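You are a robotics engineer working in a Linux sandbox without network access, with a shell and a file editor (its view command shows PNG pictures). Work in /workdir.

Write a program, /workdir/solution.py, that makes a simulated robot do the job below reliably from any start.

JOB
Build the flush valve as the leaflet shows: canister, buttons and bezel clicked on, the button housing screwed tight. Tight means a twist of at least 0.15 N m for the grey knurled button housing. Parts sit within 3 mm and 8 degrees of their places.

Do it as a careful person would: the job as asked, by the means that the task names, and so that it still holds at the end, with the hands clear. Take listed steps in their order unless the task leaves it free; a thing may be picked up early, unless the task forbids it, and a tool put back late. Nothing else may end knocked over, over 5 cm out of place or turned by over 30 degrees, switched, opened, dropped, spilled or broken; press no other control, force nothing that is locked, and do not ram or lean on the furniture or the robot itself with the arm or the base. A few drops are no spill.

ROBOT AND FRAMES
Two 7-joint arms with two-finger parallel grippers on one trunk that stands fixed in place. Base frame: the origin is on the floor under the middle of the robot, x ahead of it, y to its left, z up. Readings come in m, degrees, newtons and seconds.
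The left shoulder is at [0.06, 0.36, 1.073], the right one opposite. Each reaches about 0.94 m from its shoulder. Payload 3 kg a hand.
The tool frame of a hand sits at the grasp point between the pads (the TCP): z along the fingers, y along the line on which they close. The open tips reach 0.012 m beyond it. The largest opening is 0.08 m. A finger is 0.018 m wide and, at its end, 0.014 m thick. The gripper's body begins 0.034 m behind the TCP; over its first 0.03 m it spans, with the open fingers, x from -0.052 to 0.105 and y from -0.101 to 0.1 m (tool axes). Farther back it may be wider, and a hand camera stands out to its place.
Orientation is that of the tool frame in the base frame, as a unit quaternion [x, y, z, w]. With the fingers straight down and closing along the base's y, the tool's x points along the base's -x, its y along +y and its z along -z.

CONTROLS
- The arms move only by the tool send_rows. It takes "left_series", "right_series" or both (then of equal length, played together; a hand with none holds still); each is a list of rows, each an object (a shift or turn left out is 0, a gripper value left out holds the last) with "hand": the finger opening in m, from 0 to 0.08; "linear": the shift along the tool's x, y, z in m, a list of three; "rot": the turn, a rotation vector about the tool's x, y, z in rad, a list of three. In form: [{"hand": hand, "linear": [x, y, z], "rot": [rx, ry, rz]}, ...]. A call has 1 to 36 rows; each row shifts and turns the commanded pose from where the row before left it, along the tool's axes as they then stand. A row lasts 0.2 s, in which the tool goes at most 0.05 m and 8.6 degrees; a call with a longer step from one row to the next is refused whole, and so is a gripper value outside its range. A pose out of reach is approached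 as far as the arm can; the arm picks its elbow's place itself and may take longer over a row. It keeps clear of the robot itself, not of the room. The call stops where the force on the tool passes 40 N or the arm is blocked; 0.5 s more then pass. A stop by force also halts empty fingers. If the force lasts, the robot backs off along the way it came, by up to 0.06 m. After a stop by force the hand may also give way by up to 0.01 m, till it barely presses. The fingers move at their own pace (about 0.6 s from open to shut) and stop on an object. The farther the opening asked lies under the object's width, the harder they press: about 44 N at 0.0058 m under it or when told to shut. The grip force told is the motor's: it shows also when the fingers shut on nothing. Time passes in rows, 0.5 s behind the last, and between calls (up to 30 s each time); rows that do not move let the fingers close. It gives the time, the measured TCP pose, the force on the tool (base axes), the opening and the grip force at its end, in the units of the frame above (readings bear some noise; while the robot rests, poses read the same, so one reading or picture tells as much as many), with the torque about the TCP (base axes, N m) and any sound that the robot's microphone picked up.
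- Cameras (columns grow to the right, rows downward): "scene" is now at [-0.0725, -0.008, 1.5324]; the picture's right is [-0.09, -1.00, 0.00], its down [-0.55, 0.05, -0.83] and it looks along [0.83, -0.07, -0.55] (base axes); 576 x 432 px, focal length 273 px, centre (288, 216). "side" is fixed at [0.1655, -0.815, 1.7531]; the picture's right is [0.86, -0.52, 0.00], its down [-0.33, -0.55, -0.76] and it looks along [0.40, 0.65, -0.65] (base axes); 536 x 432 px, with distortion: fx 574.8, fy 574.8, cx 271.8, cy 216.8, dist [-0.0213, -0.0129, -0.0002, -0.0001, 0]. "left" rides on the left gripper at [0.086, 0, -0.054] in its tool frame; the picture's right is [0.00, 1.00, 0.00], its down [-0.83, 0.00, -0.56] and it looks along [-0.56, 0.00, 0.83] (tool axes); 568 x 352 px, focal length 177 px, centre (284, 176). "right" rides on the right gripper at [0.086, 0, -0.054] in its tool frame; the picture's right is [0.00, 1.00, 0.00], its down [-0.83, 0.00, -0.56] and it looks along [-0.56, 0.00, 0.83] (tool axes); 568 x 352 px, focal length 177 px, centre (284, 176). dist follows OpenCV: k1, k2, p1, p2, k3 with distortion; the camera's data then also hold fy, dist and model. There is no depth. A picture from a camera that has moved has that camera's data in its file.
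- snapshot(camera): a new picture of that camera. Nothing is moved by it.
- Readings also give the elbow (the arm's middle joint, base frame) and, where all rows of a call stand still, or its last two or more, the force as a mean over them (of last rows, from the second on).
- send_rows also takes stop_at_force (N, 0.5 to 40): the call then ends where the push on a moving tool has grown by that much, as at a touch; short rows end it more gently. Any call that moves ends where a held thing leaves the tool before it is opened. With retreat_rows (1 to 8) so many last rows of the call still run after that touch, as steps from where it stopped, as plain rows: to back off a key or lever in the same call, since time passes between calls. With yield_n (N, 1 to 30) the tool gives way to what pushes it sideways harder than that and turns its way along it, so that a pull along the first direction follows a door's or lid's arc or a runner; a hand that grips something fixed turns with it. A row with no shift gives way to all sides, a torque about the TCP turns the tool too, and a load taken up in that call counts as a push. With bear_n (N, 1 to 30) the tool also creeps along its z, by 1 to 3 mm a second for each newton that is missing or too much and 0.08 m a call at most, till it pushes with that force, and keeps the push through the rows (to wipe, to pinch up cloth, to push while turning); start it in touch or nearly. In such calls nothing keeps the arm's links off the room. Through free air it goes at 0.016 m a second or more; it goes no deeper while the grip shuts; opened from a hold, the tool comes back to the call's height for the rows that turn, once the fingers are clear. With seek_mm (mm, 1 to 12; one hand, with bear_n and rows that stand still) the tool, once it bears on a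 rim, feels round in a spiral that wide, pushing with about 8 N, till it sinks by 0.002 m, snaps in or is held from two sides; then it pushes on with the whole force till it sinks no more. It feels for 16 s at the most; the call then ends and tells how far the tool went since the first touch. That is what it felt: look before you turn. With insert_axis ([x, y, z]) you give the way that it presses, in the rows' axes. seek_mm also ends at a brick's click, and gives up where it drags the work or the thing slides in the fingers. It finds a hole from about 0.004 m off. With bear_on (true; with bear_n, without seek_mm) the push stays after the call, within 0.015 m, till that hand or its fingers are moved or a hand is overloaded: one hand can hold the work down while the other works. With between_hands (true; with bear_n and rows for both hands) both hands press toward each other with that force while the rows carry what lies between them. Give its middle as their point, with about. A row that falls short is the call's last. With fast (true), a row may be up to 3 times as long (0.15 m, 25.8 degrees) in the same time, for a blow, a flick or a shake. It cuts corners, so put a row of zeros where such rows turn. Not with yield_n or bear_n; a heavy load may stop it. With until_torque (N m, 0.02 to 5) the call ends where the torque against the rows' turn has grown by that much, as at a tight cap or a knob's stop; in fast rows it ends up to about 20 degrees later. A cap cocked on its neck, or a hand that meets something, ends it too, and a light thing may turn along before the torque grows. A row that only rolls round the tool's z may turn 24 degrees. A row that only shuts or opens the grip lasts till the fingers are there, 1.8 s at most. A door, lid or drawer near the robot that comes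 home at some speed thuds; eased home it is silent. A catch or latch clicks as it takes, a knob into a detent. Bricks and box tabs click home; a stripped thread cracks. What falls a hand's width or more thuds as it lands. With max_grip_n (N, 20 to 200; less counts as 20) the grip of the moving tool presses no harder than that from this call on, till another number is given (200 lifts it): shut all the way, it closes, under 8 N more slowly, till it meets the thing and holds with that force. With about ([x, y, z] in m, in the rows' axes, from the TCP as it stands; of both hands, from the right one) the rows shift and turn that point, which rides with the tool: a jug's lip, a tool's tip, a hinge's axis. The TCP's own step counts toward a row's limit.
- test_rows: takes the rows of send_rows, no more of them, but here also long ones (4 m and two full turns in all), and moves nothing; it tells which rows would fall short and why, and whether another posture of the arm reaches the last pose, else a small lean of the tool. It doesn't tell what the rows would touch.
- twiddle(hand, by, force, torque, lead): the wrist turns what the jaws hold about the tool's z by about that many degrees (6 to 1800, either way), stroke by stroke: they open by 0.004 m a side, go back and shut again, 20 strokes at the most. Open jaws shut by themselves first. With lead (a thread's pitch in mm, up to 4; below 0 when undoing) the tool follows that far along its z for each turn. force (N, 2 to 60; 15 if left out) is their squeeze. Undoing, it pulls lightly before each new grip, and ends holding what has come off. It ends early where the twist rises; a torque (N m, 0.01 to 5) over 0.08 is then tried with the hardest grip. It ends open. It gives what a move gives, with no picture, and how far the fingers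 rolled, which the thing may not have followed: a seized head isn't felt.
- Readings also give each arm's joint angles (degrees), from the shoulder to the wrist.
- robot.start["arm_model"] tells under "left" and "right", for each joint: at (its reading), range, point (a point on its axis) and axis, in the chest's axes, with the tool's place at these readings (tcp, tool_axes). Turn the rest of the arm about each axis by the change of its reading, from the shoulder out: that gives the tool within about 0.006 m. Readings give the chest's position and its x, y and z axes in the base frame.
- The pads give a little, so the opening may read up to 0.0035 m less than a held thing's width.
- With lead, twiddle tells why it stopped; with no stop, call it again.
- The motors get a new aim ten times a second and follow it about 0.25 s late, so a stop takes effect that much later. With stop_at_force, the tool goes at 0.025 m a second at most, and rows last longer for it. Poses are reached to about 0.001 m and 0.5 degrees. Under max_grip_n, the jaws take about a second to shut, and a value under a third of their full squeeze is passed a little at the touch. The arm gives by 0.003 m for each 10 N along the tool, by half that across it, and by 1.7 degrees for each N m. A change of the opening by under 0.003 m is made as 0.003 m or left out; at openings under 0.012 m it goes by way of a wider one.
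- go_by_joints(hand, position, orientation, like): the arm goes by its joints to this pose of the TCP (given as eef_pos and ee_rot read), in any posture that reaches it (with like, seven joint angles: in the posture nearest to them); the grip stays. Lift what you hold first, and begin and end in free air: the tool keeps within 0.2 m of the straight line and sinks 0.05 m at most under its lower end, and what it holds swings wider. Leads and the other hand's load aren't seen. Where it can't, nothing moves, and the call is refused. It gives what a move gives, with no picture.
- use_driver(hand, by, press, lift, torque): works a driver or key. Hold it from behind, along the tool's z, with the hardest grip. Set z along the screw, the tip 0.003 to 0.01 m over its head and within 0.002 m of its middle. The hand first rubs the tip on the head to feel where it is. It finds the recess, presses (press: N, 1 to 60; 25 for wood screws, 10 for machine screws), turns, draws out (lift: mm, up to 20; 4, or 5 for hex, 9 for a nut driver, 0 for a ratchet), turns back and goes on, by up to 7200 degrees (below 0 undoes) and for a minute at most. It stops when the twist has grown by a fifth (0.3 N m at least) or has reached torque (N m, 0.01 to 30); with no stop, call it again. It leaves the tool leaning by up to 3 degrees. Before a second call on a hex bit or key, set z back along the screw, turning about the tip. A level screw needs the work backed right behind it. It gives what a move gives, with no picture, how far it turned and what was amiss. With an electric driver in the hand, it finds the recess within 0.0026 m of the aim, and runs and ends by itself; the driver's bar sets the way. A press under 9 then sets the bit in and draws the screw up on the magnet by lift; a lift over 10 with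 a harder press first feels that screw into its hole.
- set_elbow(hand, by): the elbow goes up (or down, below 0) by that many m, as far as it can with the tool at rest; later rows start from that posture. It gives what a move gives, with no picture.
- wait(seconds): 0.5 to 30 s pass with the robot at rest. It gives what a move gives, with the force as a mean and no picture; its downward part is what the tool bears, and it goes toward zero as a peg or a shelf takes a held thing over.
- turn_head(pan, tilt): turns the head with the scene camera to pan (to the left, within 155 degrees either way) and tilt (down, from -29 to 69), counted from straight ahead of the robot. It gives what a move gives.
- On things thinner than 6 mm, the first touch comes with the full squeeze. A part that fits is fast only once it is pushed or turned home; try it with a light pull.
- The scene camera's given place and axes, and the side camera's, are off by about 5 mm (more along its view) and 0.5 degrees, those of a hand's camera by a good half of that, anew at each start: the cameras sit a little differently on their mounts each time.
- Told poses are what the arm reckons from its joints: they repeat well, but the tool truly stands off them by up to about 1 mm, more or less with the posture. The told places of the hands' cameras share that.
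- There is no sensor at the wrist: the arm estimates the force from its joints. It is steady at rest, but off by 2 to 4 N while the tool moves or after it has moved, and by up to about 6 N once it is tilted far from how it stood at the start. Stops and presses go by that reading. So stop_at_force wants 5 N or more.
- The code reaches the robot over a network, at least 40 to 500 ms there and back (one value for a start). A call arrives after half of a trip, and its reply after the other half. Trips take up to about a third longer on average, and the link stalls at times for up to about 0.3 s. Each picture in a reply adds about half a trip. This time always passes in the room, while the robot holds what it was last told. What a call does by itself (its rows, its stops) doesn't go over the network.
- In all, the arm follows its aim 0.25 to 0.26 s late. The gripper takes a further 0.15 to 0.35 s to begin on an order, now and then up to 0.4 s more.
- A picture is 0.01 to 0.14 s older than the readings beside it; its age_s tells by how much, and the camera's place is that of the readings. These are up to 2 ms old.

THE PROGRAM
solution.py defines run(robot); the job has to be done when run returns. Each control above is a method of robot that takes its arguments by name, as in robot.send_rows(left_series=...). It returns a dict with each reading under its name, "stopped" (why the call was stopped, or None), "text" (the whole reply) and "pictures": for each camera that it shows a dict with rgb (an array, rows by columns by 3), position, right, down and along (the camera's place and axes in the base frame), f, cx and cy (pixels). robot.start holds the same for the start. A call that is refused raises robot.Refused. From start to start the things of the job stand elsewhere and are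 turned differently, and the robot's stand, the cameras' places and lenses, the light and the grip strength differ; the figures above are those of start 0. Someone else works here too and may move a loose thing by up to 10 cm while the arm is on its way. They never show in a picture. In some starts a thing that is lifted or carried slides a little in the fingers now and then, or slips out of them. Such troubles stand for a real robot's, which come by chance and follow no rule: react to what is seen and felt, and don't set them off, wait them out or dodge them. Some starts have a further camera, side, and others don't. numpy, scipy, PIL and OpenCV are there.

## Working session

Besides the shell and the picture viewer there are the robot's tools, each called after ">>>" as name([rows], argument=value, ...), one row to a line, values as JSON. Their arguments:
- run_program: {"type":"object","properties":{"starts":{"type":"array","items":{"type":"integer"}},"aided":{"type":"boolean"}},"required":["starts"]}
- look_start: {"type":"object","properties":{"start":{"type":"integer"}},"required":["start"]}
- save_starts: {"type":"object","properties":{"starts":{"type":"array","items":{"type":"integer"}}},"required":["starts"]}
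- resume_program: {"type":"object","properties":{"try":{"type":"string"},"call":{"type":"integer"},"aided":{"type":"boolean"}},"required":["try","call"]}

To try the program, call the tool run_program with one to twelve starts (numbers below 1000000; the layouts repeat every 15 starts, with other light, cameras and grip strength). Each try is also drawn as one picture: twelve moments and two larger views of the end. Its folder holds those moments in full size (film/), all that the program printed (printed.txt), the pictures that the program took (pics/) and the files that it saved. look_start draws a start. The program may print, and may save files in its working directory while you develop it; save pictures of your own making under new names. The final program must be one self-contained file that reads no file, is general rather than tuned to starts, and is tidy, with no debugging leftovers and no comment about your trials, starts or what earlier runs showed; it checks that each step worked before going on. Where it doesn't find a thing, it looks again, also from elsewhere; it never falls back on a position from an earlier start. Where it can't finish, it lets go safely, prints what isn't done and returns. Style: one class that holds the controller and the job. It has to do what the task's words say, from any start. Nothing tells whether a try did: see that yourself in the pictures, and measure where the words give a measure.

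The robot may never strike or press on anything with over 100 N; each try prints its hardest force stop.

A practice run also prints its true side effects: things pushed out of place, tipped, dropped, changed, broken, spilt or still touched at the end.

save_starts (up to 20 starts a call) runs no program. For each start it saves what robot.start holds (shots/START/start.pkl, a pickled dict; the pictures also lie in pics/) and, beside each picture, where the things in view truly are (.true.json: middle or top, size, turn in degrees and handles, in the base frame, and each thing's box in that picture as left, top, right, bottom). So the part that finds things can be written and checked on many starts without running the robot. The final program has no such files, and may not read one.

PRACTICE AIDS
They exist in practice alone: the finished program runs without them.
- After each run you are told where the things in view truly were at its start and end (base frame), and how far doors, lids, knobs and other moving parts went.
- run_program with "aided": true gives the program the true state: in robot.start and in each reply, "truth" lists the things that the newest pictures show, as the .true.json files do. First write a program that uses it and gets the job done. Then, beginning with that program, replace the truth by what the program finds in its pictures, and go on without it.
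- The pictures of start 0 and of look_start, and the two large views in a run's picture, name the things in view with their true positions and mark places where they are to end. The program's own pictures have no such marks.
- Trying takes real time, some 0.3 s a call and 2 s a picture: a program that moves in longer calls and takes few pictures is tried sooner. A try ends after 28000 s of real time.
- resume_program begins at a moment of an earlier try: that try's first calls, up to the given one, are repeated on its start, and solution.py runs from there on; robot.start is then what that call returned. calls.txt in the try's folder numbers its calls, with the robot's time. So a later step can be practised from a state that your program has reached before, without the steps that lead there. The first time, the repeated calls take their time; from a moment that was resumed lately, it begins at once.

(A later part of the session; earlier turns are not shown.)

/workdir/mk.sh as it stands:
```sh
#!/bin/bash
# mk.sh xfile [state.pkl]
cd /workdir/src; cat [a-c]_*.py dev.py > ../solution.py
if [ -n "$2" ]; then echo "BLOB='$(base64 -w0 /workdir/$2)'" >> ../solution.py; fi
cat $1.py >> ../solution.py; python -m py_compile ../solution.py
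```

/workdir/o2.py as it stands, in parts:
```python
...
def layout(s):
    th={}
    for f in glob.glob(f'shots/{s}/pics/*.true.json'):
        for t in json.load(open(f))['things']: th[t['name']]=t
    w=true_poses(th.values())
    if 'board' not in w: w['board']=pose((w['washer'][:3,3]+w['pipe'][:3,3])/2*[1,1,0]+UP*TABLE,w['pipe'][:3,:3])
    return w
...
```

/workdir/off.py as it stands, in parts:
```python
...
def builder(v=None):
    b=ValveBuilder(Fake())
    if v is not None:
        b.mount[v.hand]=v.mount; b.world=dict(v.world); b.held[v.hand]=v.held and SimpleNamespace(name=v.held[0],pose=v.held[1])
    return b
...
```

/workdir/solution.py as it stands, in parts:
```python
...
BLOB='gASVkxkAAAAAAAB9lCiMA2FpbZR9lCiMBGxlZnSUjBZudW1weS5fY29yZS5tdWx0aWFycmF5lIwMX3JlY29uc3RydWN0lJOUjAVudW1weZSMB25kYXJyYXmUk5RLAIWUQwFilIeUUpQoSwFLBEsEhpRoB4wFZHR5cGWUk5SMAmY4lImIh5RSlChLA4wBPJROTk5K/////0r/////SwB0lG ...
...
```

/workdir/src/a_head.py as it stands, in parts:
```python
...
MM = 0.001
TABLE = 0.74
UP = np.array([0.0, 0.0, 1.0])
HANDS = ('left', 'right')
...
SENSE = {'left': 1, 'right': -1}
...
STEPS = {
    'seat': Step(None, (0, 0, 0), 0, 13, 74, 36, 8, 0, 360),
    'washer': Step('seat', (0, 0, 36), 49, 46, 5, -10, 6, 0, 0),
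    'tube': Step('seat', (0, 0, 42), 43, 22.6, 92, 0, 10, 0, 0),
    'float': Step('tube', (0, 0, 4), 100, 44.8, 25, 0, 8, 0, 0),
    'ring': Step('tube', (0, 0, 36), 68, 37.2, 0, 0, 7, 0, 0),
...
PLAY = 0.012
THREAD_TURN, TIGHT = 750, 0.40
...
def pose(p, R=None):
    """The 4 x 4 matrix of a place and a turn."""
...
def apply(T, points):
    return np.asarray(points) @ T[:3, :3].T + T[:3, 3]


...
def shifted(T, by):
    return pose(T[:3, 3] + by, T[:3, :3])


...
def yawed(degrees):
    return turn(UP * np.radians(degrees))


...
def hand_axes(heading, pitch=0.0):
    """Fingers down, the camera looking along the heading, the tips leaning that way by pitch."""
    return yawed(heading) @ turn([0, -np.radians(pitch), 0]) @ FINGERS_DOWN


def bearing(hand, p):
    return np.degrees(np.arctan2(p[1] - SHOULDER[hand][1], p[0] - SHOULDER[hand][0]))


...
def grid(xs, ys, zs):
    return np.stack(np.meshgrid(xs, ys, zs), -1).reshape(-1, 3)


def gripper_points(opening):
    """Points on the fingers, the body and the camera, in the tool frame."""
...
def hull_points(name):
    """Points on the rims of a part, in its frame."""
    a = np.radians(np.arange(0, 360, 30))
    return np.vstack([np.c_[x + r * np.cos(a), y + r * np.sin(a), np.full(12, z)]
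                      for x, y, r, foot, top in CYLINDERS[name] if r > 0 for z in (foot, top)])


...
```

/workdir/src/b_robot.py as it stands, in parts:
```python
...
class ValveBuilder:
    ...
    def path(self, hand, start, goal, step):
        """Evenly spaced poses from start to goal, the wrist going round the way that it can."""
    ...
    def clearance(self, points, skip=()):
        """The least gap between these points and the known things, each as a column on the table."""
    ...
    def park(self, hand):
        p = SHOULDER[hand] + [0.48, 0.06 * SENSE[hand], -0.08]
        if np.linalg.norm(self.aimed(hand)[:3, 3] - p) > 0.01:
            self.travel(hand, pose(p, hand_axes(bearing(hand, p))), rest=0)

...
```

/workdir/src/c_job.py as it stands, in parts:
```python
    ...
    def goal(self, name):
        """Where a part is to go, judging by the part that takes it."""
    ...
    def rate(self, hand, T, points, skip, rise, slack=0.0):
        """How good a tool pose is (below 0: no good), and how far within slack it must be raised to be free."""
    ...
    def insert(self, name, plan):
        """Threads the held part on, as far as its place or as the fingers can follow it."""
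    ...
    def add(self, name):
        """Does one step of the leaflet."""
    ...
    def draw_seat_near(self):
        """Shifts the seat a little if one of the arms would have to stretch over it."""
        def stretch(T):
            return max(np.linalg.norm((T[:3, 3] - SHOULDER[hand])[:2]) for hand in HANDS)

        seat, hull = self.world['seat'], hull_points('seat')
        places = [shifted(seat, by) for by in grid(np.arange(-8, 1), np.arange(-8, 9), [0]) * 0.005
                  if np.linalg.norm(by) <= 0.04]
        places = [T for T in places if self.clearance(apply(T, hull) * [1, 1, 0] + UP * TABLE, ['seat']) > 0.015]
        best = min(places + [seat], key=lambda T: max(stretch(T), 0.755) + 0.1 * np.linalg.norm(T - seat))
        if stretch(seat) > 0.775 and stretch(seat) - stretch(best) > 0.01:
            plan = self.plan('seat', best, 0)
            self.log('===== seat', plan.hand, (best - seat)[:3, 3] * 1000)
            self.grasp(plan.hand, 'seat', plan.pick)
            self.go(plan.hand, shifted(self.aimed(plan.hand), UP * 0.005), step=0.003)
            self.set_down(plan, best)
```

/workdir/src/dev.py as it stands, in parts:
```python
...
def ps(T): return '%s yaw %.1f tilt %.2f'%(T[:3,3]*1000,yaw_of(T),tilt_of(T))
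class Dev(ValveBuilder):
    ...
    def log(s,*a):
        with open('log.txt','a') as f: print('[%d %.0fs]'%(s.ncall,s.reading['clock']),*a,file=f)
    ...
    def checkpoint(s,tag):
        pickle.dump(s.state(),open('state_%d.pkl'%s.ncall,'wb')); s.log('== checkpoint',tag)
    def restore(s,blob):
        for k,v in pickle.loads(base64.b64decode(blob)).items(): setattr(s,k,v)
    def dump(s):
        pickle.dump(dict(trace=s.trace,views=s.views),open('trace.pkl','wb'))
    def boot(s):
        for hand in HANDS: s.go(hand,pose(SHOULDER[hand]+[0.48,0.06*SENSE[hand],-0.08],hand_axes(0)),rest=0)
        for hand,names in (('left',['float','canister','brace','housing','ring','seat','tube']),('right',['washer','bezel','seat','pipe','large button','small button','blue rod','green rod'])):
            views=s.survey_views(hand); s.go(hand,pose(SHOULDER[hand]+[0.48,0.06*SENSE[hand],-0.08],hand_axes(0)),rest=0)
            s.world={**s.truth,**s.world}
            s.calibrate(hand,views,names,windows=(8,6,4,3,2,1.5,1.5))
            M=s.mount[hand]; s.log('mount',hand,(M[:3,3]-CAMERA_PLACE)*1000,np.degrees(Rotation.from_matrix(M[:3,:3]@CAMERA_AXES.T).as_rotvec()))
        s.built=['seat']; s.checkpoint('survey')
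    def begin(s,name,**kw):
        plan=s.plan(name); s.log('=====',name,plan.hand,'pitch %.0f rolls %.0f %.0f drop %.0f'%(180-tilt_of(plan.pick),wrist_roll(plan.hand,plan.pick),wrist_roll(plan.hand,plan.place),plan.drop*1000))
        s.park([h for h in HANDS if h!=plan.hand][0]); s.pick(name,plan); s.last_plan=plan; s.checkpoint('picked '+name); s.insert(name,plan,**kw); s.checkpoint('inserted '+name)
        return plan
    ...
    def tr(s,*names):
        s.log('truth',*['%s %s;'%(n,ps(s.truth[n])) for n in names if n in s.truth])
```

```bash
cd /workdir && cat src/dev.py off.py o2.py
```

```text
# ---------------------------------------------------------------- development harness
import pickle, time, zlib, base64, traceback
np.set_printoptions(precision=2, suppress=True, linewidth=170)
NAMES={'valve seat':'seat','red seal washer':'washer','black piston tube':'tube','yellow float':'float','steel weight ring':'ring','white overflow pipe':'pipe','orange pipe brace':'brace','blue push rod':'blue rod','green push rod':'green rod','blue valve canister':'canister','grey knurled button housing':'housing','large flush button':'large button','small flush button':'small button','chrome button bezel':'bezel','valve parts board':'board'}
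def true_poses(truth):
    out={}
    for t in truth or []:
        if t['name'] in NAMES:
            n=NAMES[t['name']]; R=yawed(t['yaw']); p=np.array([*t['centre'][:2],t['foot_top_z'][0]])
            if n=='seat': p-=R@[0.015,0,0]
            out[n]=pose(p,R)
    return out
def ps(T): return '%s yaw %.1f tilt %.2f'%(T[:3,3]*1000,yaw_of(T),tilt_of(T))
class Dev(ValveBuilder):
    def __init__(s,robot):
        s.last_plan=None; s.ncall=0; s.trace=[]; s.tiles=[]; s.truth={}; s.views=[]
        super().__init__(robot); s.truth.update(true_poses(robot.start.get('truth')))
    def log(s,*a):
        with open('log.txt','a') as f: print('[%d %.0fs]'%(s.ncall,s.reading['clock']),*a,file=f)
    def call(s,control,**kw):
        rep=super().call(control,**kw); s.ncall+=1
        s.truth.update(true_poses(rep.get('truth')))
        s.trace.append((s.ncall,control,{k:(v if 'series' not in k else len(v)) for k,v in kw.items()},rep['text'],rep.get('truth')))
        known=('left_mean force','right_mean force','stopped','text','clock','truth','pictures','taken','chest position','chest axes','head pan, tilt')
        extra={k:v for k,v in rep.items() if k not in known and not any(k.endswith(e) for e in('_eef_pos','_ee_rot','_contact_force','_moment','_gripper_width','_grasp_force','_joint angles','_elbow',"z of"))}
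        extra={k:v for k,v in extra.items() if not k.startswith('stopped')}
        if extra or rep['stopped']: s.log('  >>',(rep['stopped'] or '')[:70],extra or '')
        return rep
    def snap(s,hand):
        v=super().snap(hand); v.n=s.ncall
        s.views.append(dict(n=v.n,hand=hand,tool=v.tool,f=v.f,opening=v.opening,centre=v.centre,mount=s.mount[hand].copy(),world=dict(s.world),held=None if not s.held[hand] else (s.held[hand].name,s.held[hand].pose.copy()),truth=dict(s.truth)))
        return v
    def fit(s,things,views,spread,*a,**kw):
        out=super().fit(things,views,spread,*a,**kw)
        s.trace.append((s.ncall,'fit',dict(things=things,views=[v.n for v in views],spread=spread,a=a,kw=kw,out=out,world=dict(s.world),mount=dict(s.mount),held={h:x and (x.name,x.pose.copy()) for h,x in s.held.items()}),'',None))
        n=list(things)[0]; A,B=things[n],out[0][n]
        s.log('    fit',list(things),'H' if kw.get('in_hand') else '',len(views),'d',(B-A)[:3,3]*1000,'r',np.degrees(Rotation.from_matrix(B[:3,:3]@A[:3,:3].T).as_rotvec()),'share %.2f'%out[1])
        return out
    def state(s): return {k:getattr(s,k) for k in('aim','offset','mount','held','world','leaflet','built','truth','last_plan','ncall')}
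    def checkpoint(s,tag):
        pickle.dump(s.state(),open('state_%d.pkl'%s.ncall,'wb')); s.log('== checkpoint',tag)
    def restore(s,blob):
        for k,v in pickle.loads(base64.b64decode(blob)).items(): setattr(s,k,v)
    def dump(s):
        pickle.dump(dict(trace=s.trace,views=s.views),open('trace.pkl','wb'))
    def boot(s):
        for hand in HANDS: s.go(hand,pose(SHOULDER[hand]+[0.48,0.06*SENSE[hand],-0.08],hand_axes(0)),rest=0)
        for hand,names in (('left',['float','canister','brace','housing','ring','seat','tube']),('right',['washer','bezel','seat','pipe','large button','small button','blue rod','green rod'])):
            views=s.survey_views(hand); s.go(hand,pose(SHOULDER[hand]+[0.48,0.06*SENSE[hand],-0.08],hand_axes(0)),rest=0)
            s.world={**s.truth,**s.world}
            s.calibrate(hand,views,names,windows=(8,6,4,3,2,1.5,1.5))
            M=s.mount[hand]; s.log('mount',hand,(M[:3,3]-CAMERA_PLACE)*1000,np.degrees(Rotation.from_matrix(M[:3,:3]@CAMERA_AXES.T).as_rotvec()))
        s.built=['seat']; s.checkpoint('survey')
    def begin(s,name,**kw):
        plan=s.plan(name); s.log('=====',name,plan.hand,'pitch %.0f rolls %.0f %.0f drop %.0f'%(180-tilt_of(plan.pick),wrist_roll(plan.hand,plan.pick),wrist_roll(plan.hand,plan.place),plan.drop*1000))
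        s.park([h for h in HANDS if h!=plan.hand][0]); s.pick(name,plan); s.last_plan=plan; s.checkpoint('picked '+name); s.insert(name,plan,**kw); s.checkpoint('inserted '+name)
        return plan
    def press(s,hand,name,forces=(15,25,33)):
        for f in forces:
            n=len(s.sounds); st=s.move(hand,shifted(s.aimed(hand),-UP*0.025),step=0.002,stop_at_force=f)
            s.log('press',f,bool(st),*s.state_of(hand,name),s.sounds[n:])
            if s.sounds[n:]: break
    def tr(s,*names):
        s.log('truth',*['%s %s;'%(n,ps(s.truth[n])) for n in names if n in s.truth])
"""offline helpers"""
import pickle,glob,re,sys,time,json,os
from PIL import Image
def source(extra=()):
    return ''.join(open(f).read() for f in sorted(glob.glob('/workdir/src/[a-c]_*.py')))+open('/workdir/src/dev.py').read()
exec(compile(source(),'all','exec'))
class Fake:
    def __init__(s): s.start=pickle.load(open('/workdir/shots/0/start.pkl','rb'))
def rundir(run): return run if os.path.isdir(run) else glob.glob(f'/workdir/runs/{run}')[0]
def load(run):
    d=rundir(run); D=pickle.load(open(d+'/trace.pkl','rb'))
    files=sorted(f for f in glob.glob(d+'/pics/*.png') if not os.path.basename(f).startswith('000'))
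    files.sort(key=lambda f:int(os.path.basename(f).split('_')[0]))
    files=[f for f in files if 'left' in f or 'right' in f][-len(D['views']):]
    V={}
    for v,f in zip(D['views'],files):
        v=SimpleNamespace(**v); v.file=f; v.rgb=np.asarray(Image.open(f).convert('RGB')); v.image=cv2.GaussianBlur(v.rgb.astype(np.float32),(0,0),.6); v.maps={}; V[v.n]=v
    return V,D['trace']
def builder(v=None):
    b=ValveBuilder(Fake())
    if v is not None:
        b.mount[v.hand]=v.mount; b.world=dict(v.world); b.held[v.hand]=v.held and SimpleNamespace(name=v.held[0],pose=v.held[1])
    return b
def tile(b,v,things,S=320,label='',pad=24):
    uv=[b.project(v,apply(T,b.edges_of(v,n,dict(things))[0])) for n,T in things]
    allp=np.vstack([b.project(v,apply(T,hull_points(n))) for n,T in things]); allp=np.clip(allp,0,[568,352])
    mid=(allp.max(0)+allp.min(0))/2; z=S/((allp.max(0)-allp.min(0)).max()+pad)
    A=np.array([[z,0,S/2-z*mid[0]],[0,z,S/2-z*mid[1]]]); im=cv2.warpAffine(v.rgb,A,(S,S),flags=cv2.INTER_CUBIC)
    for k,U in enumerate(uv):
        for u in U: cv2.circle(im,tuple(np.round((u*z+A[:,2])*8).astype(int)),7,[(255,0,255),(0,255,255),(0,255,0)][k%3],-1,cv2.LINE_AA,3)
    cv2.putText(im,'%s %s'%(v.n,label),(2,12),0,.45,(0,255,0)); return im
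def sheet(tiles,out='/tmp/a.png',cols=5):
    tiles=list(tiles)
    while len(tiles)%cols: tiles.append(tiles[0]*0)
    Image.fromarray(np.vstack([np.hstack(tiles[i:i+cols]) for i in range(0,len(tiles),cols)])).save(out)
def mstr(M): return '%s %s'%((M[:3,3]-CAMERA_PLACE)*1000,np.degrees(Rotation.from_matrix(M[:3,:3]@CAMERA_AXES.T).as_rotvec()))
def fits(run,sel,cols=5,S=300,out='/tmp/a.png'):
    """tiles of the logged fits for which sel(call,kw) holds"""
    V,tr=load(run); tiles=[]
    for n,c,kw,_,_ in tr:
        if c=='fit' and sel(n,kw):
            for k in kw['views']:
                v=V[k]; b=builder(v); b.mount=kw['mount']; b.world=kw['world']; h=kw['held'][v.hand]; b.held[v.hand]=h and SimpleNamespace(name=h[0],pose=h[1])
                th=[(nm,v.tool@T if kw['kw'].get('in_hand') else T) for nm,T in kw['out'][0].items()]
                tiles.append(tile(b,v,th,S,label=list(kw['things'])[-1]+' %.2f'%kw['out'][1]))
    sheet(tiles,out,cols)
def crops(run,ns,box=(164,60,404,300),z=1.5,cols=4,out='/tmp/a.png'):
    V,tr=load(run); tiles=[]
    for n in ns:
        im=cv2.resize(V[n].rgb[box[1]:box[3],box[0]:box[2]],None,fx=z,fy=z,interpolation=cv2.INTER_CUBIC); cv2.putText(im,str(n),(2,12),0,.45,(0,255,0)); tiles.append(im)
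    sheet(tiles,out,cols)
from off import *
def layout(s):
    th={}
    for f in glob.glob(f'shots/{s}/pics/*.true.json'):
        for t in json.load(open(f))['things']: th[t['name']]=t
    w=true_poses(th.values())
    if 'board' not in w: w['board']=pose((w['washer'][:3,3]+w['pipe'][:3,3])/2*[1,1,0]+UP*TABLE,w['pipe'][:3,:3])
    return w
if __name__=='__main__':
  for s in range(15):
    b=builder(); b.world=layout(s); b.built=['seat']; out=[]
    b.log=lambda *a:out.append(str(a)); b.grasp=lambda *a:None; b.go=lambda *a,**k:None; b.set_down=lambda p,g:b.world.update(seat=g)
    t=time.time(); b.draw_seat_near()
    for n in list(STEPS)[1:]:
        try:
            p=b.plan(n,b.goal(n),STEPS[n].entry*MM); out.append('%s:%s p%d %d>%d d%d %.1f'%(n[:4],p.hand[0],round(180-tilt_of(p.pick)),round(wrist_roll(p.hand,p.pick)),round(wrist_roll(p.hand,p.place)),round(p.drop*1000),p.score))
        except Trouble as e: out.append('**'+n+' FAIL**')
        b.world[n]=b.goal(n); b.built.append(n)
        if n=='housing': b.world[n]=b.world[n]@pose([0,0,-0.006],yawed(-THREAD_TURN))
    print(s,'%.1fs'%(time.time()-t),' | '.join(out))
```

```bash
cd /workdir && python o2.py; python - <<'E'
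from o2 import *
w=layout(6)
for k,T in w.items(): print(k,ps(T))
E
```

```text
0 7.8s ('===== seat', 'left', array([-30., -25.,   0.])) | wash:r p0 -10>0 d12 7.8 | tube:l p25 0>0 d0 9.5 | floa:l p0 0>0 d43 8.1 | ring:l p0 0>0 d22 8.6 | cani:l p0 0>0 d0 9.4 | pipe:r p0 0>-30 d0 10.0 | brac:l p0 -76>88 d0 8.4 | hous:l p0 20>42 d0 9.8 | gree:r p0 0>0 d1 8.3 | blue:r p5 0>0 d2 8.1 | smal:r p0 -20>-10 d0 9.2 | larg:l p0 90>70 d0 8.5 | beze:l p0 0>-41 d0 9.3
1 6.5s wash:r p5 -10>30 d12 7.6 | tube:l p45 0>0 d0 8.2 | floa:l p5 -10>0 d43 8.0 | ring:l p5 0>0 d21 8.5 | cani:l p5 0>0 d0 9.4 | pipe:r p0 0>80 d0 9.5 | brac:l p10 67>-28 d0 8.7 | hous:l p5 -60>11 d0 9.6 | gree:r p5 0>0 d2 8.1 | blue:r p5 0>40 d2 8.0 | smal:r p5 10>60 d0 9.0 | larg:r p10 30>70 d0 7.1 | beze:l p5 0>13 d0 9.2
2 6.3s wash:r p20 -20>-10 d9 7.3 | tube:l p5 0>0 d0 9.9 | floa:l p0 0>10 d44 8.2 | ring:l p0 -10>0 d22 8.6 | cani:l p45 0>0 d0 8.6 | pipe:r p10 0>-70 d0 9.6 | brac:l p0 -63>-52 d0 8.8 | hous:l p0 -50>-12 d0 9.8 | gree:r p10 0>0 d2 8.0 | blue:r p15 0>-20 d3 7.8 | smal:r p0 0>-50 d0 9.2 | larg:r p0 -120>-50 d0 8.5 | beze:r p0 0>6 d0 9.4
3 6.0s wash:r p15 -10>-20 d9 6.9 | tube:l p15 0>0 d0 9.7 | floa:l p0 10>0 d43 8.1 | ring:l p0 0>0 d22 8.6 | cani:l p10 0>0 d0 9.3 | pipe:r p10 0>-80 d0 9.5 | brac:l p10 -79>-47 d0 7.7 | hous:l p0 -70>-3 d0 9.7 | gree:r p15 0>0 d3 7.9 | blue:r p15 0>-30 d3 7.7 | smal:r p0 20>-60 d0 9.2 | larg:r p0 -110>-60 d0 8.1 | beze:r p0 0>32 d0 9.3
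4 6.6s wash:r p15 10>0 d9 7.5 | tube:l p20 0>0 d0 9.6 | floa:l p0 10>0 d43 8.1 | ring:l p0 0>0 d22 8.6 | cani:l p5 0>0 d0 9.4 | pipe:r p10 0>-50 d0 9.6 | brac:l p0 -79>-71 d0 8.4 | hous:l p0 0>56 d0 9.8 | gree:r p10 0>0 d2 7.9 | blue:r p10 0>0 d2 7.9 | smal:r p5 10>-40 d0 7.4 | larg:r p0 -20>-30 d0 9.2 | beze:r p0 -10>0 d0 9.4
5 9.4s ('===== seat', 'left', array([-30., -25.,   0.])) | wash:r p20 0>0 d9 7.4 | tube:l p15 0>0 d0 9.7 | floa:l p0 0>0 d43 8.1 | ring:l p0 -20>0 d22 8.6 | cani:l p45 0>0 d0 7.8 | pipe:r p0 0>-30 d0 10.0 | brac:l p0 -61>84 d0 9.1 | hous:l p0 50>33 d0 9.7 | gree:r p5 0>0 d2 8.1 | blue:r p10 0>0 d2 8.0 | smal:r p0 -70>-10 d0 9.1 | larg:r p5 10>-10 d0 8.4 | beze:l p0 50>0 d0 9.3
6 6.7s ('===== seat', 'left', array([-35., -15.,   0.])) | wash:r p15 0>0 d9 7.5 | tube:l p25 30>0 d0 9.3 | floa:l p5 90>10 d44 7.8 | ring:r p5 0>10 d22 8.5 | cani:l p20 0>0 d0 9.1 | pipe:r p0 0>-40 d0 10.0 | brac:l p0 -85>-80 d0 8.5 | hous:l p5 20>47 d0 9.6 | gree:r p5 10>0 d2 8.1 | blue:r p5 0>0 d2 8.0 | smal:r p5 0>-30 d0 9.1 | **large button FAIL** | beze:r p5 0>8 d0 9.2
7 8.1s ('===== seat', 'right', array([-35.,  15.,   0.])) | wash:r p10 0>0 d10 7.6 | tube:l p35 10>0 d0 9.1 | floa:l p5 0>0 d43 8.0 | ring:r p5 0>0 d21 8.5 | cani:l p45 0>0 d0 8.4 | pipe:r p0 0>-60 d0 9.9 | brac:l p15 -78>-65 d0 8.1 | hous:l p5 -60>-20 d0 9.4 | gree:r p5 0>0 d2 8.1 | blue:r p5 0>-10 d2 8.1 | smal:r p5 -70>-40 d0 8.8 | larg:l p10 20>-50 d0 8.5 | beze:r p5 -40>12 d0 9.1
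8 8.4s ('===== seat', 'right', array([-30., -25.,   0.])) | wash:r p20 10>0 d9 7.4 | tube:l p10 0>0 d0 9.7 | floa:l p5 -10>0 d43 8.0 | ring:l p5 0>0 d21 8.5 | cani:l p10 0>0 d0 9.3 | pipe:r p10 0>-70 d0 9.6 | brac:l p20 -91>-61 d0 8.1 | hous:l p5 -30>-13 d0 9.6 | gree:r p15 0>0 d3 7.9 | blue:r p15 0>-20 d3 7.8 | smal:r p5 20>-40 d0 8.9 | larg:r p10 -40>-40 d0 8.5 | beze:l p10 0>12 d0 9.1
9 6.9s ('===== seat', 'right', array([-40.,   0.,   0.])) | wash:r p15 10>0 d9 7.5 | tube:l p15 -10>0 d0 9.7 | floa:l p0 40>0 d43 8.1 | ring:l p0 0>0 d22 8.6 | cani:l p5 0>0 d0 9.4 | pipe:r p30 0>-20 d0 9.0 | brac:l p0 -46>84 d0 8.4 | hous:l p0 40>39 d0 9.7 | gree:r p30 0>0 d4 7.5 | blue:r p20 0>0 d3 7.7 | smal:r p0 -60>-10 d0 9.0 | larg:r p5 -10>-10 d0 8.7 | beze:r p0 0>29 d0 9.3
10 10.1s ('===== seat', 'left', array([-30., -25.,   0.])) | wash:r p5 -20>30 d12 7.6 | tube:l p5 -30>0 d0 9.8 | floa:l p5 20>0 d43 8.0 | ring:l p5 0>0 d21 8.5 | cani:l p10 0>0 d0 9.3 | pipe:r p5 0>60 d0 9.2 | brac:l p10 -105>-29 d0 8.5 | hous:l p5 -50>11 d0 9.6 | gree:r p5 0>0 d2 8.1 | blue:r p5 0>-50 d2 7.9 | smal:l p10 0>-10 d0 9.0 | larg:r p10 -10>70 d0 8.7 | beze:r p5 0>-9 d0 9.2
11 8.8s ('===== seat', 'right', array([-30.,  10.,   0.])) | wash:r p5 -20>-10 d12 7.6 | tube:l p20 -10>0 d0 9.5 | floa:l p0 0>0 d43 8.1 | ring:l p0 -40>0 d22 8.5 | cani:l p0 0>0 d0 9.4 | pipe:r p0 0>-70 d0 9.9 | brac:l p0 78>-55 d0 8.2 | hous:l p0 -60>-8 d0 9.7 | gree:r p0 0>0 d1 8.3 | blue:r p0 0>-20 d1 8.2 | smal:r p0 0>-50 d0 9.2 | larg:r p0 -190>-50 d0 9.0 | beze:r p0 0>9 d0 9.4
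12 5.4s wash:r p0 20>0 d12 7.7 | tube:l p20 0>0 d0 9.6 | floa:l p0 0>0 d43 8.1 | ring:l p0 0>0 d22 8.6 | cani:l p45 0>0 d0 8.3 | pipe:r p10 0>-30 d0 9.7 | brac:l p0 88>87 d0 9.0 | hous:l p0 10>41 d0 9.8 | gree:r p10 0>0 d2 8.0 | blue:r p5 0>0 d2 8.1 | smal:r p0 0>-10 d0 8.9 | larg:r p20 -10>-10 d0 8.8 | beze:r p0 0>13 d0 9.4
13 7.1s wash:r p0 10>-30 d12 7.8 | tube:l p5 80>0 d0 9.7 | floa:l p0 -60>0 d43 8.1 | ring:l p0 -30>0 d22 8.5 | cani:l p0 0>0 d0 9.5 | pipe:r p5 0>-90 d0 9.5 | brac:l p15 -89>-32 d0 8.5 | hous:l p0 -70>9 d0 9.7 | gree:r p5 10>0 d2 8.1 | blue:r p0 0>-50 d1 8.2 | smal:r p0 -70>-70 d0 9.0 | larg:r p0 -20>-70 d0 9.2 | beze:r p0 0>-35 d0 9.3
14 7.4s ('===== seat', 'right', array([-30.,  15.,   0.])) | wash:r p0 20>0 d12 7.8 | tube:l p35 -10>0 d0 9.0 | floa:l p5 30>0 d43 7.7 | ring:l p0 -30>0 d22 8.5 | cani:l p10 0>0 d0 9.2 | pipe:r p5 0>-50 d0 9.8 | brac:l p0 88>-69 d0 9.1 | hous:l p0 10>63 d0 9.7 | gree:r p5 0>0 d2 8.1 | blue:r p0 0>-10 d1 8.2 | smal:r p0 0>-30 d0 8.9 | larg:r p0 0>-30 d0 9.2 | beze:r p0 0>5 d0 9.4
seat [782.13  15.1  740.  ] yaw -110.0 tilt 0.00
washer [ 848. -248.  758.] yaw -111.0 tilt 0.00
tube [861. 143. 740.] yaw -81.0 tilt 0.00
float [703. 192. 740.] yaw -88.0 tilt 0.00
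ring [578. 107. 740.] yaw -74.0 tilt 0.00
pipe [ 798. -379.  748.] yaw -111.0 tilt 0.00
brace [788. 297. 740.] yaw -90.0 tilt 0.00
blue rod [ 828. -300.  748.] yaw -111.0 tilt 0.00
green rod [ 814. -337.  748.] yaw -111.0 tilt 0.00
canister [872. 253. 740.] yaw -99.0 tilt 0.00
housing [636. 256. 740.] yaw -90.0 tilt 0.00
large button [ 734. -110.  740.] yaw -93.0 tilt 0.00
small button [ 718. -217.  740.] yaw -91.0 tilt 0.00
bezel [ 600. -133.  740.] yaw -107.0 tilt 0.00
board [ 823. -314.  740.] yaw -111.0 tilt 0.00
```

View /workdir/start0/pics/000_scene.png

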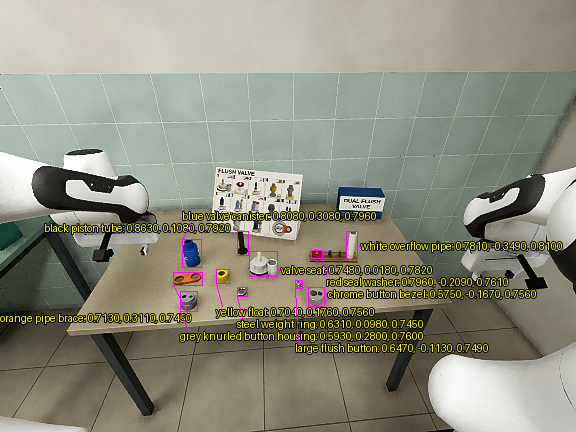

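```bash
cd /workdir && cat > /tmp/t.py <<'E'
import sys; sys.path.insert(0,'/workdir')
from o2 import *
b=builder(); b.world=layout(6); b.built=['seat']
b.log=lambda *a:None; b.grasp=lambda *a:None; b.go=lambda *a,**k:None; b.set_down=lambda p,g:b.world.update(seat=g)
b.draw_seat_near()
for n in list(STEPS)[1:12]:
    b.world[n]=b.goal(n); b.built.append(n)
    if n=='housing': b.world[n]=b.world[n]@pose([0,0,-0.006],yawed(-THREAD_TURN))
name='large button'; step=STEPS[name]; T=b.world[name]; goal=b.goal(name); points=gripper_points(step.width*MM+PLAY)
for hand,pitch in product(HANDS,range(0,56,5)):
    tips = 0.012 * np.cos(np.radians(pitch)) + 0.009 * np.sin(np.radians(pitch))
    height = max(step.grip * MM, step.floor * MM + tips + 0.0025)
    here, there = T[:3, 3] + UP * height, goal[:3, 3] + UP * height
    rolls=np.arange(-190,101,10)
    A=''.join('#' if b.rate(hand,pose(here,hand_axes(bearing(hand,here)+SENSE[hand]*r,pitch)),points,[name],0.05)[0]>0 else '.' for r in rolls)
    B=''.join('#' if b.rate(hand,pose(there,hand_axes(bearing(hand,there)+SENSE[hand]*r,pitch)),points,[name],0.03)[0]>0 else '.' for r in rolls)
    print(hand,pitch,'%.1f'%(height*1000),A,B)
E
python /tmp/t.py
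```

```text
left 0 14.5 .............................. .......########..........#####
left 5 15.2 .............................. ........#######..........#####
left 10 15.9 .............................. ........######...........#####
left 15 16.4 .............................. .........#####...........#####
left 20 16.9 .............................. .........#####...........#####
left 25 17.2 .............................. ..........####............###.
left 30 17.4 .............................. ..........####............###.
left 35 17.5 .............................. ..........####............###.
left 40 17.5 .............................. ..........####............###.
left 45 17.3 .............................. ..........####............###.
left 50 17.1 .............................. ..........####............###.
left 55 16.8 .............................. ..........####................
right 0 14.5 .............................. #...........#######...........
right 5 15.2 .............................. ............#######...........
right 10 15.9 .............................. ...........########...........
right 15 16.4 .............................. ...........########...........
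right 20 16.9 .............................. ...........########...........
right 25 17.2 .............................. ............#######...........
right 30 17.4 .............................. ............#######...........
right 35 17.5 .............................. ............#######...........
right 40 17.5 .............................. ............#######...........
right 45 17.3 .............................. ............#######...........
right 50 17.1 .............................. ............######............
right 55 16.8 .............................. ..............................
```

```bash
cd /workdir && python - <<'E'
s=open('src/c_job.py').read()
old=s[s.index("        seat, hull = self.world['seat'], hull_points('seat')"):s.index("        best = min(places + [seat]")]
new='''        def room(T):
            others = np.array([W[:2, 3] for name, W in self.world.items() if name != 'seat'])
            return min(np.linalg.norm(others - apply(T, [x, 0, 0])[:2], axis=1).min() for x in (0, 0.058))

        seat = self.world['seat']
        places = [shifted(seat, by) for by in grid(np.arange(-8, 1), np.arange(-8, 9), [0]) * 0.005
                  if np.linalg.norm(by) <= 0.04]
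        places = [T for T in places if room(T) >= min(room(seat), 0.078) and self.clearance(
            apply(T, hull_points('seat')) * [1, 1, 0] + UP * TABLE, ['seat']) > 0.015]
'''
s=s.replace(old,new); open('src/c_job.py','w').write(s)
d=open('src/dev.py').read()
i=d.index("    def begin(s,name"); j=d.index("    def tr(s")
d=d[:i]+d[j:]
open('src/dev.py','w').write(d)
E
python o2.py | cut -c1-400
cat > src/x4.py <<'E'
def run(robot):
    b=Dev(robot)
    try:
        if 'BLOB' in globals(): b.restore(BLOB)
        else: b.boot(); b.draw_seat_near(); b.checkpoint('seat')
        for name in list(STEPS)[len(b.built):]:
            b.add(name); b.checkpoint(name)
        for hand in HANDS: b.park(hand)
        print('done',b.reading['clock'],b.sounds)
    except Exception:
        b.log(traceback.format_exc()); print(traceback.format_exc()[-300:])
    b.dump()
E
./mk.sh x4
```

```text
0 8.5s ('===== seat', 'left', array([-30., -25.,   0.])) | wash:r p0 -10>0 d12 7.8 | tube:l p25 0>0 d0 9.5 | floa:l p0 0>0 d43 8.1 | ring:l p0 0>0 d22 8.6 | cani:l p0 0>0 d0 9.4 | pipe:r p0 0>-30 d0 10.0 | brac:l p0 -76>88 d0 8.4 | hous:l p0 20>42 d0 9.8 | gree:r p0 0>0 d1 8.3 | blue:r p5 0>0 d2 8.1 | smal:r p0 -20>-10 d0 9.2 | larg:l p0 90>70 d0 8.5 | beze:l p0 0>-41 d0 9.3
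1 7.2s wash:r p5 -10>30 d12 7.6 | tube:l p45 0>0 d0 8.2 | floa:l p5 -10>0 d43 8.0 | ring:l p5 0>0 d21 8.5 | cani:l p5 0>0 d0 9.4 | pipe:r p0 0>80 d0 9.5 | brac:l p10 67>-28 d0 8.7 | hous:l p5 -60>11 d0 9.6 | gree:r p5 0>0 d2 8.1 | blue:r p5 0>40 d2 8.0 | smal:r p5 10>60 d0 9.0 | larg:r p10 30>70 d0 7.1 | beze:l p5 0>13 d0 9.2
2 7.3s wash:r p20 -20>-10 d9 7.3 | tube:l p5 0>0 d0 9.9 | floa:l p0 0>10 d44 8.2 | ring:l p0 -10>0 d22 8.6 | cani:l p45 0>0 d0 8.6 | pipe:r p10 0>-70 d0 9.6 | brac:l p0 -63>-52 d0 8.8 | hous:l p0 -50>-12 d0 9.8 | gree:r p10 0>0 d2 8.0 | blue:r p15 0>-20 d3 7.8 | smal:r p0 0>-50 d0 9.2 | larg:r p0 -120>-50 d0 8.5 | beze:r p0 0>6 d0 9.4
3 6.8s wash:r p15 -10>-20 d9 6.9 | tube:l p15 0>0 d0 9.7 | floa:l p0 10>0 d43 8.1 | ring:l p0 0>0 d22 8.6 | cani:l p10 0>0 d0 9.3 | pipe:r p10 0>-80 d0 9.5 | brac:l p10 -79>-47 d0 7.7 | hous:l p0 -70>-3 d0 9.7 | gree:r p15 0>0 d3 7.9 | blue:r p15 0>-30 d3 7.7 | smal:r p0 20>-60 d0 9.2 | larg:r p0 -110>-60 d0 8.1 | beze:r p0 0>32 d0 9.3
4 7.3s wash:r p15 10>0 d9 7.5 | tube:l p20 0>0 d0 9.6 | floa:l p0 10>0 d43 8.1 | ring:l p0 0>0 d22 8.6 | cani:l p5 0>0 d0 9.4 | pipe:r p10 0>-50 d0 9.6 | brac:l p0 -79>-71 d0 8.4 | hous:l p0 0>56 d0 9.8 | gree:r p10 0>0 d2 7.9 | blue:r p10 0>0 d2 7.9 | smal:r p5 10>-40 d0 7.4 | larg:r p0 -20>-30 d0 9.2 | beze:r p0 -10>0 d0 9.4
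5 10.1s ('===== seat', 'left', array([-25., -30.,   0.])) | wash:r p20 0>0 d9 7.4 | tube:l p15 0>0 d0 9.7 | floa:l p0 0>0 d43 8.1 | ring:l p0 -20>0 d22 8.6 | cani:l p45 0>0 d0 7.8 | pipe:r p0 0>-30 d0 10.0 | brac:l p0 -61>84 d0 9.1 | hous:l p0 50>34 d0 9.7 | gree:r p5 0>0 d2 8.1 | blue:r p10 0>0 d2 8.0 | smal:r p0 -80>-10 d0 9.1 | larg:r p5 10>-10 d0 8.5 | beze:l p0 50>0 d0 9.3
6 7.4s ('===== seat', 'left', array([-35.,  10.,   0.])) | wash:r p15 0>0 d9 7.5 | tube:l p25 30>0 d0 9.3 | floa:l p0 10>0 d43 8.0 | ring:l p0 0>0 d22 8.6 | cani:l p20 0>0 d0 9.1 | pipe:r p0 0>-40 d0 10.0 | brac:l p0 -85>-82 d0 8.9 | hous:l p0 20>46 d0 9.7 | gree:r p5 10>0 d2 8.1 | blue:r p10 0>0 d2 8.0 | smal:r p5 0>-20 d0 9.1 | larg:r p10 -70>-20 d0 8.3 | beze:l p5 0>-19 d0 9.2
7 8.7s ('===== seat', 'right', array([-35.,  15.,   0.])) | wash:r p10 0>0 d10 7.6 | tube:l p35 10>0 d0 9.1 | floa:l p5 0>0 d43 8.0 | ring:r p5 0>0 d21 8.5 | cani:l p45 0>0 d0 8.4 | pipe:r p0 0>-60 d0 9.9 | brac:l p15 -78>-65 d0 8.1 | hous:l p5 -60>-20 d0 9.4 | gree:r p5 0>0 d2 8.1 | blue:r p5 0>-10 d2 8.1 | smal:r p5 -70>-40 d0 8.8 | larg:l p10 20>-50 d0 8.5 | beze:r p5 -40>12 d0 9.1
8 9.4s ('===== seat', 'right', array([-30., -25.,   0.])) | wash:r p20 10>0 d9 7.4 | tube:l p10 0>0 d0 9.7 | floa:l p5 -10>0 d43 8.0 | ring:l p5 0>0 d21 8.5 | cani:l p10 0>0 d0 9.3 | pipe:r p10 0>-70 d0 9.6 | brac:l p20 -91>-61 d0 8.1 | hous:l p5 -30>-13 d0 9.6 | gree:r p15 0>0 d3 7.9 | blue:r p15 0>-20 d3 7.8 | smal:r p5 20>-40 d0 8.9 | larg:r p10 -40>-40 d0 8.5 | beze:l p10 0>12 d0 9.1
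9 7.5s ('===== seat', 'right', array([-40.,   0.,   0.])) | wash:r p15 10>0 d9 7.5 | tube:l p15 -10>0 d0 9.7 | floa:l p0 40>0 d43 8.1 | ring:l p0 0>0 d22 8.6 | cani:l p5 0>0 d0 9.4 | pipe:r p30 0>-20 d0 9.0 | brac:l p0 -46>84 d0 8.4 | hous:l p0 40>39 d0 9.7 | gree:r p30 0>0 d4 7.5 | blue:r p20 0>0 d3 7.7 | smal:r p0 -60>-10 d0 9.0 | larg:r p5 -10>-10 d0 8.7 | beze:r p0 0>29 d0 9.3
10 10.3s ('===== seat', 'left', array([-30., -25.,   0.])) | wash:r p5 -20>30 d12 7.6 | tube:l p5 -30>0 d0 9.8 | floa:l p5 20>0 d43 8.0 | ring:l p5 0>0 d21 8.5 | cani:l p10 0>0 d0 9.3 | pipe:r p5 0>60 d0 9.2 | brac:l p10 -105>-29 d0 8.5 | hous:l p5 -50>11 d0 9.6 | gree:r p5 0>0 d2 8.1 | blue:r p5 0>-50 d2 7.9 | smal:l p10 0>-10 d0 9.0 | larg:r p10 -10>70 d0 8.7 | beze:r p5 0>-9 d0 9.2
11 9.0s ('===== seat', 'right', array([-30.,  10.,   0.])) | wash:r p5 -20>-10 d12 7.6 | tube:l p20 -10>0 d0 9.5 | floa:l p0 0>0 d43 8.1 | ring:l p0 -40>0 d22 8.5 | cani:l p0 0>0 d0 9.4 | pipe:r p0 0>-70 d0 9.9 | brac:l p0 78>-55 d0 8.2 | hous:l p0 -60>-8 d0 9.7 | gree:r p0 0>0 d1 8.3 | blue:r p0 0>-20 d1 8.2 | smal:r p0 0>-50 d0 9.2 | larg:r p0 -190>-50 d0 9.0 | beze:r p0 0>9 d0 9.4
12 6.0s wash:r p0 20>0 d12 7.7 | tube:l p20 0>0 d0 9.6 | floa:l p0 0>0 d43 8.1 | ring:l p0 0>0 d22 8.6 | cani:l p45 0>0 d0 8.3 | pipe:r p10 0>-30 d0 9.7 | brac:l p0 88>87 d0 9.0 | hous:l p0 10>41 d0 9.8 | gree:r p10 0>0 d2 8.0 | blue:r p5 0>0 d2 8.1 | smal:r p0 0>-10 d0 8.9 | larg:r p20 -10>-10 d0 8.8 | beze:r p0 0>13 d0 9.4
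13 7.2s wash:r p0 10>-30 d12 7.8 | tube:l p5 80>0 d0 9.7 | floa:l p0 -60>0 d43 8.1 | ring:l p0 -30>0 d22 8.5 | cani:l p0 0>0 d0 9.5 | pipe:r p5 0>-90 d0 9.5 | brac:l p15 -89>-32 d0 8.5 | hous:l p0 -70>9 d0 9.7 | gree:r p5 10>0 d2 8.1 | blue:r p0 0>-50 d1 8.2 | smal:r p0 -70>-70 d0 9.0 | larg:r p0 -20>-70 d0 9.2 | beze:r p0 0>-35 d0 9.3
14 7.7s ('===== seat', 'right', array([-30.,  15.,   0.])) | wash:r p0 20>0 d12 7.8 | tube:l p35 -10>0 d0 9.0 | floa:l p5 30>0 d43 7.7 | ring:l p0 -30>0 d22 8.5 | cani:l p10 0>0 d0 9.2 | pipe:r p5 0>-50 d0 9.8 | brac:l p0 88>-69 d0 9.1 | hous:l p0 10>63 d0 9.7 | gree:r p5 0>0 d2 8.1 | blue:r p0 0>-10 d1 8.2 | smal:r p0 0>-30 d0 8.9 | larg:r p0 0>-30 d0 9.2 | beze:r p0 0>5 d0 9.4
```

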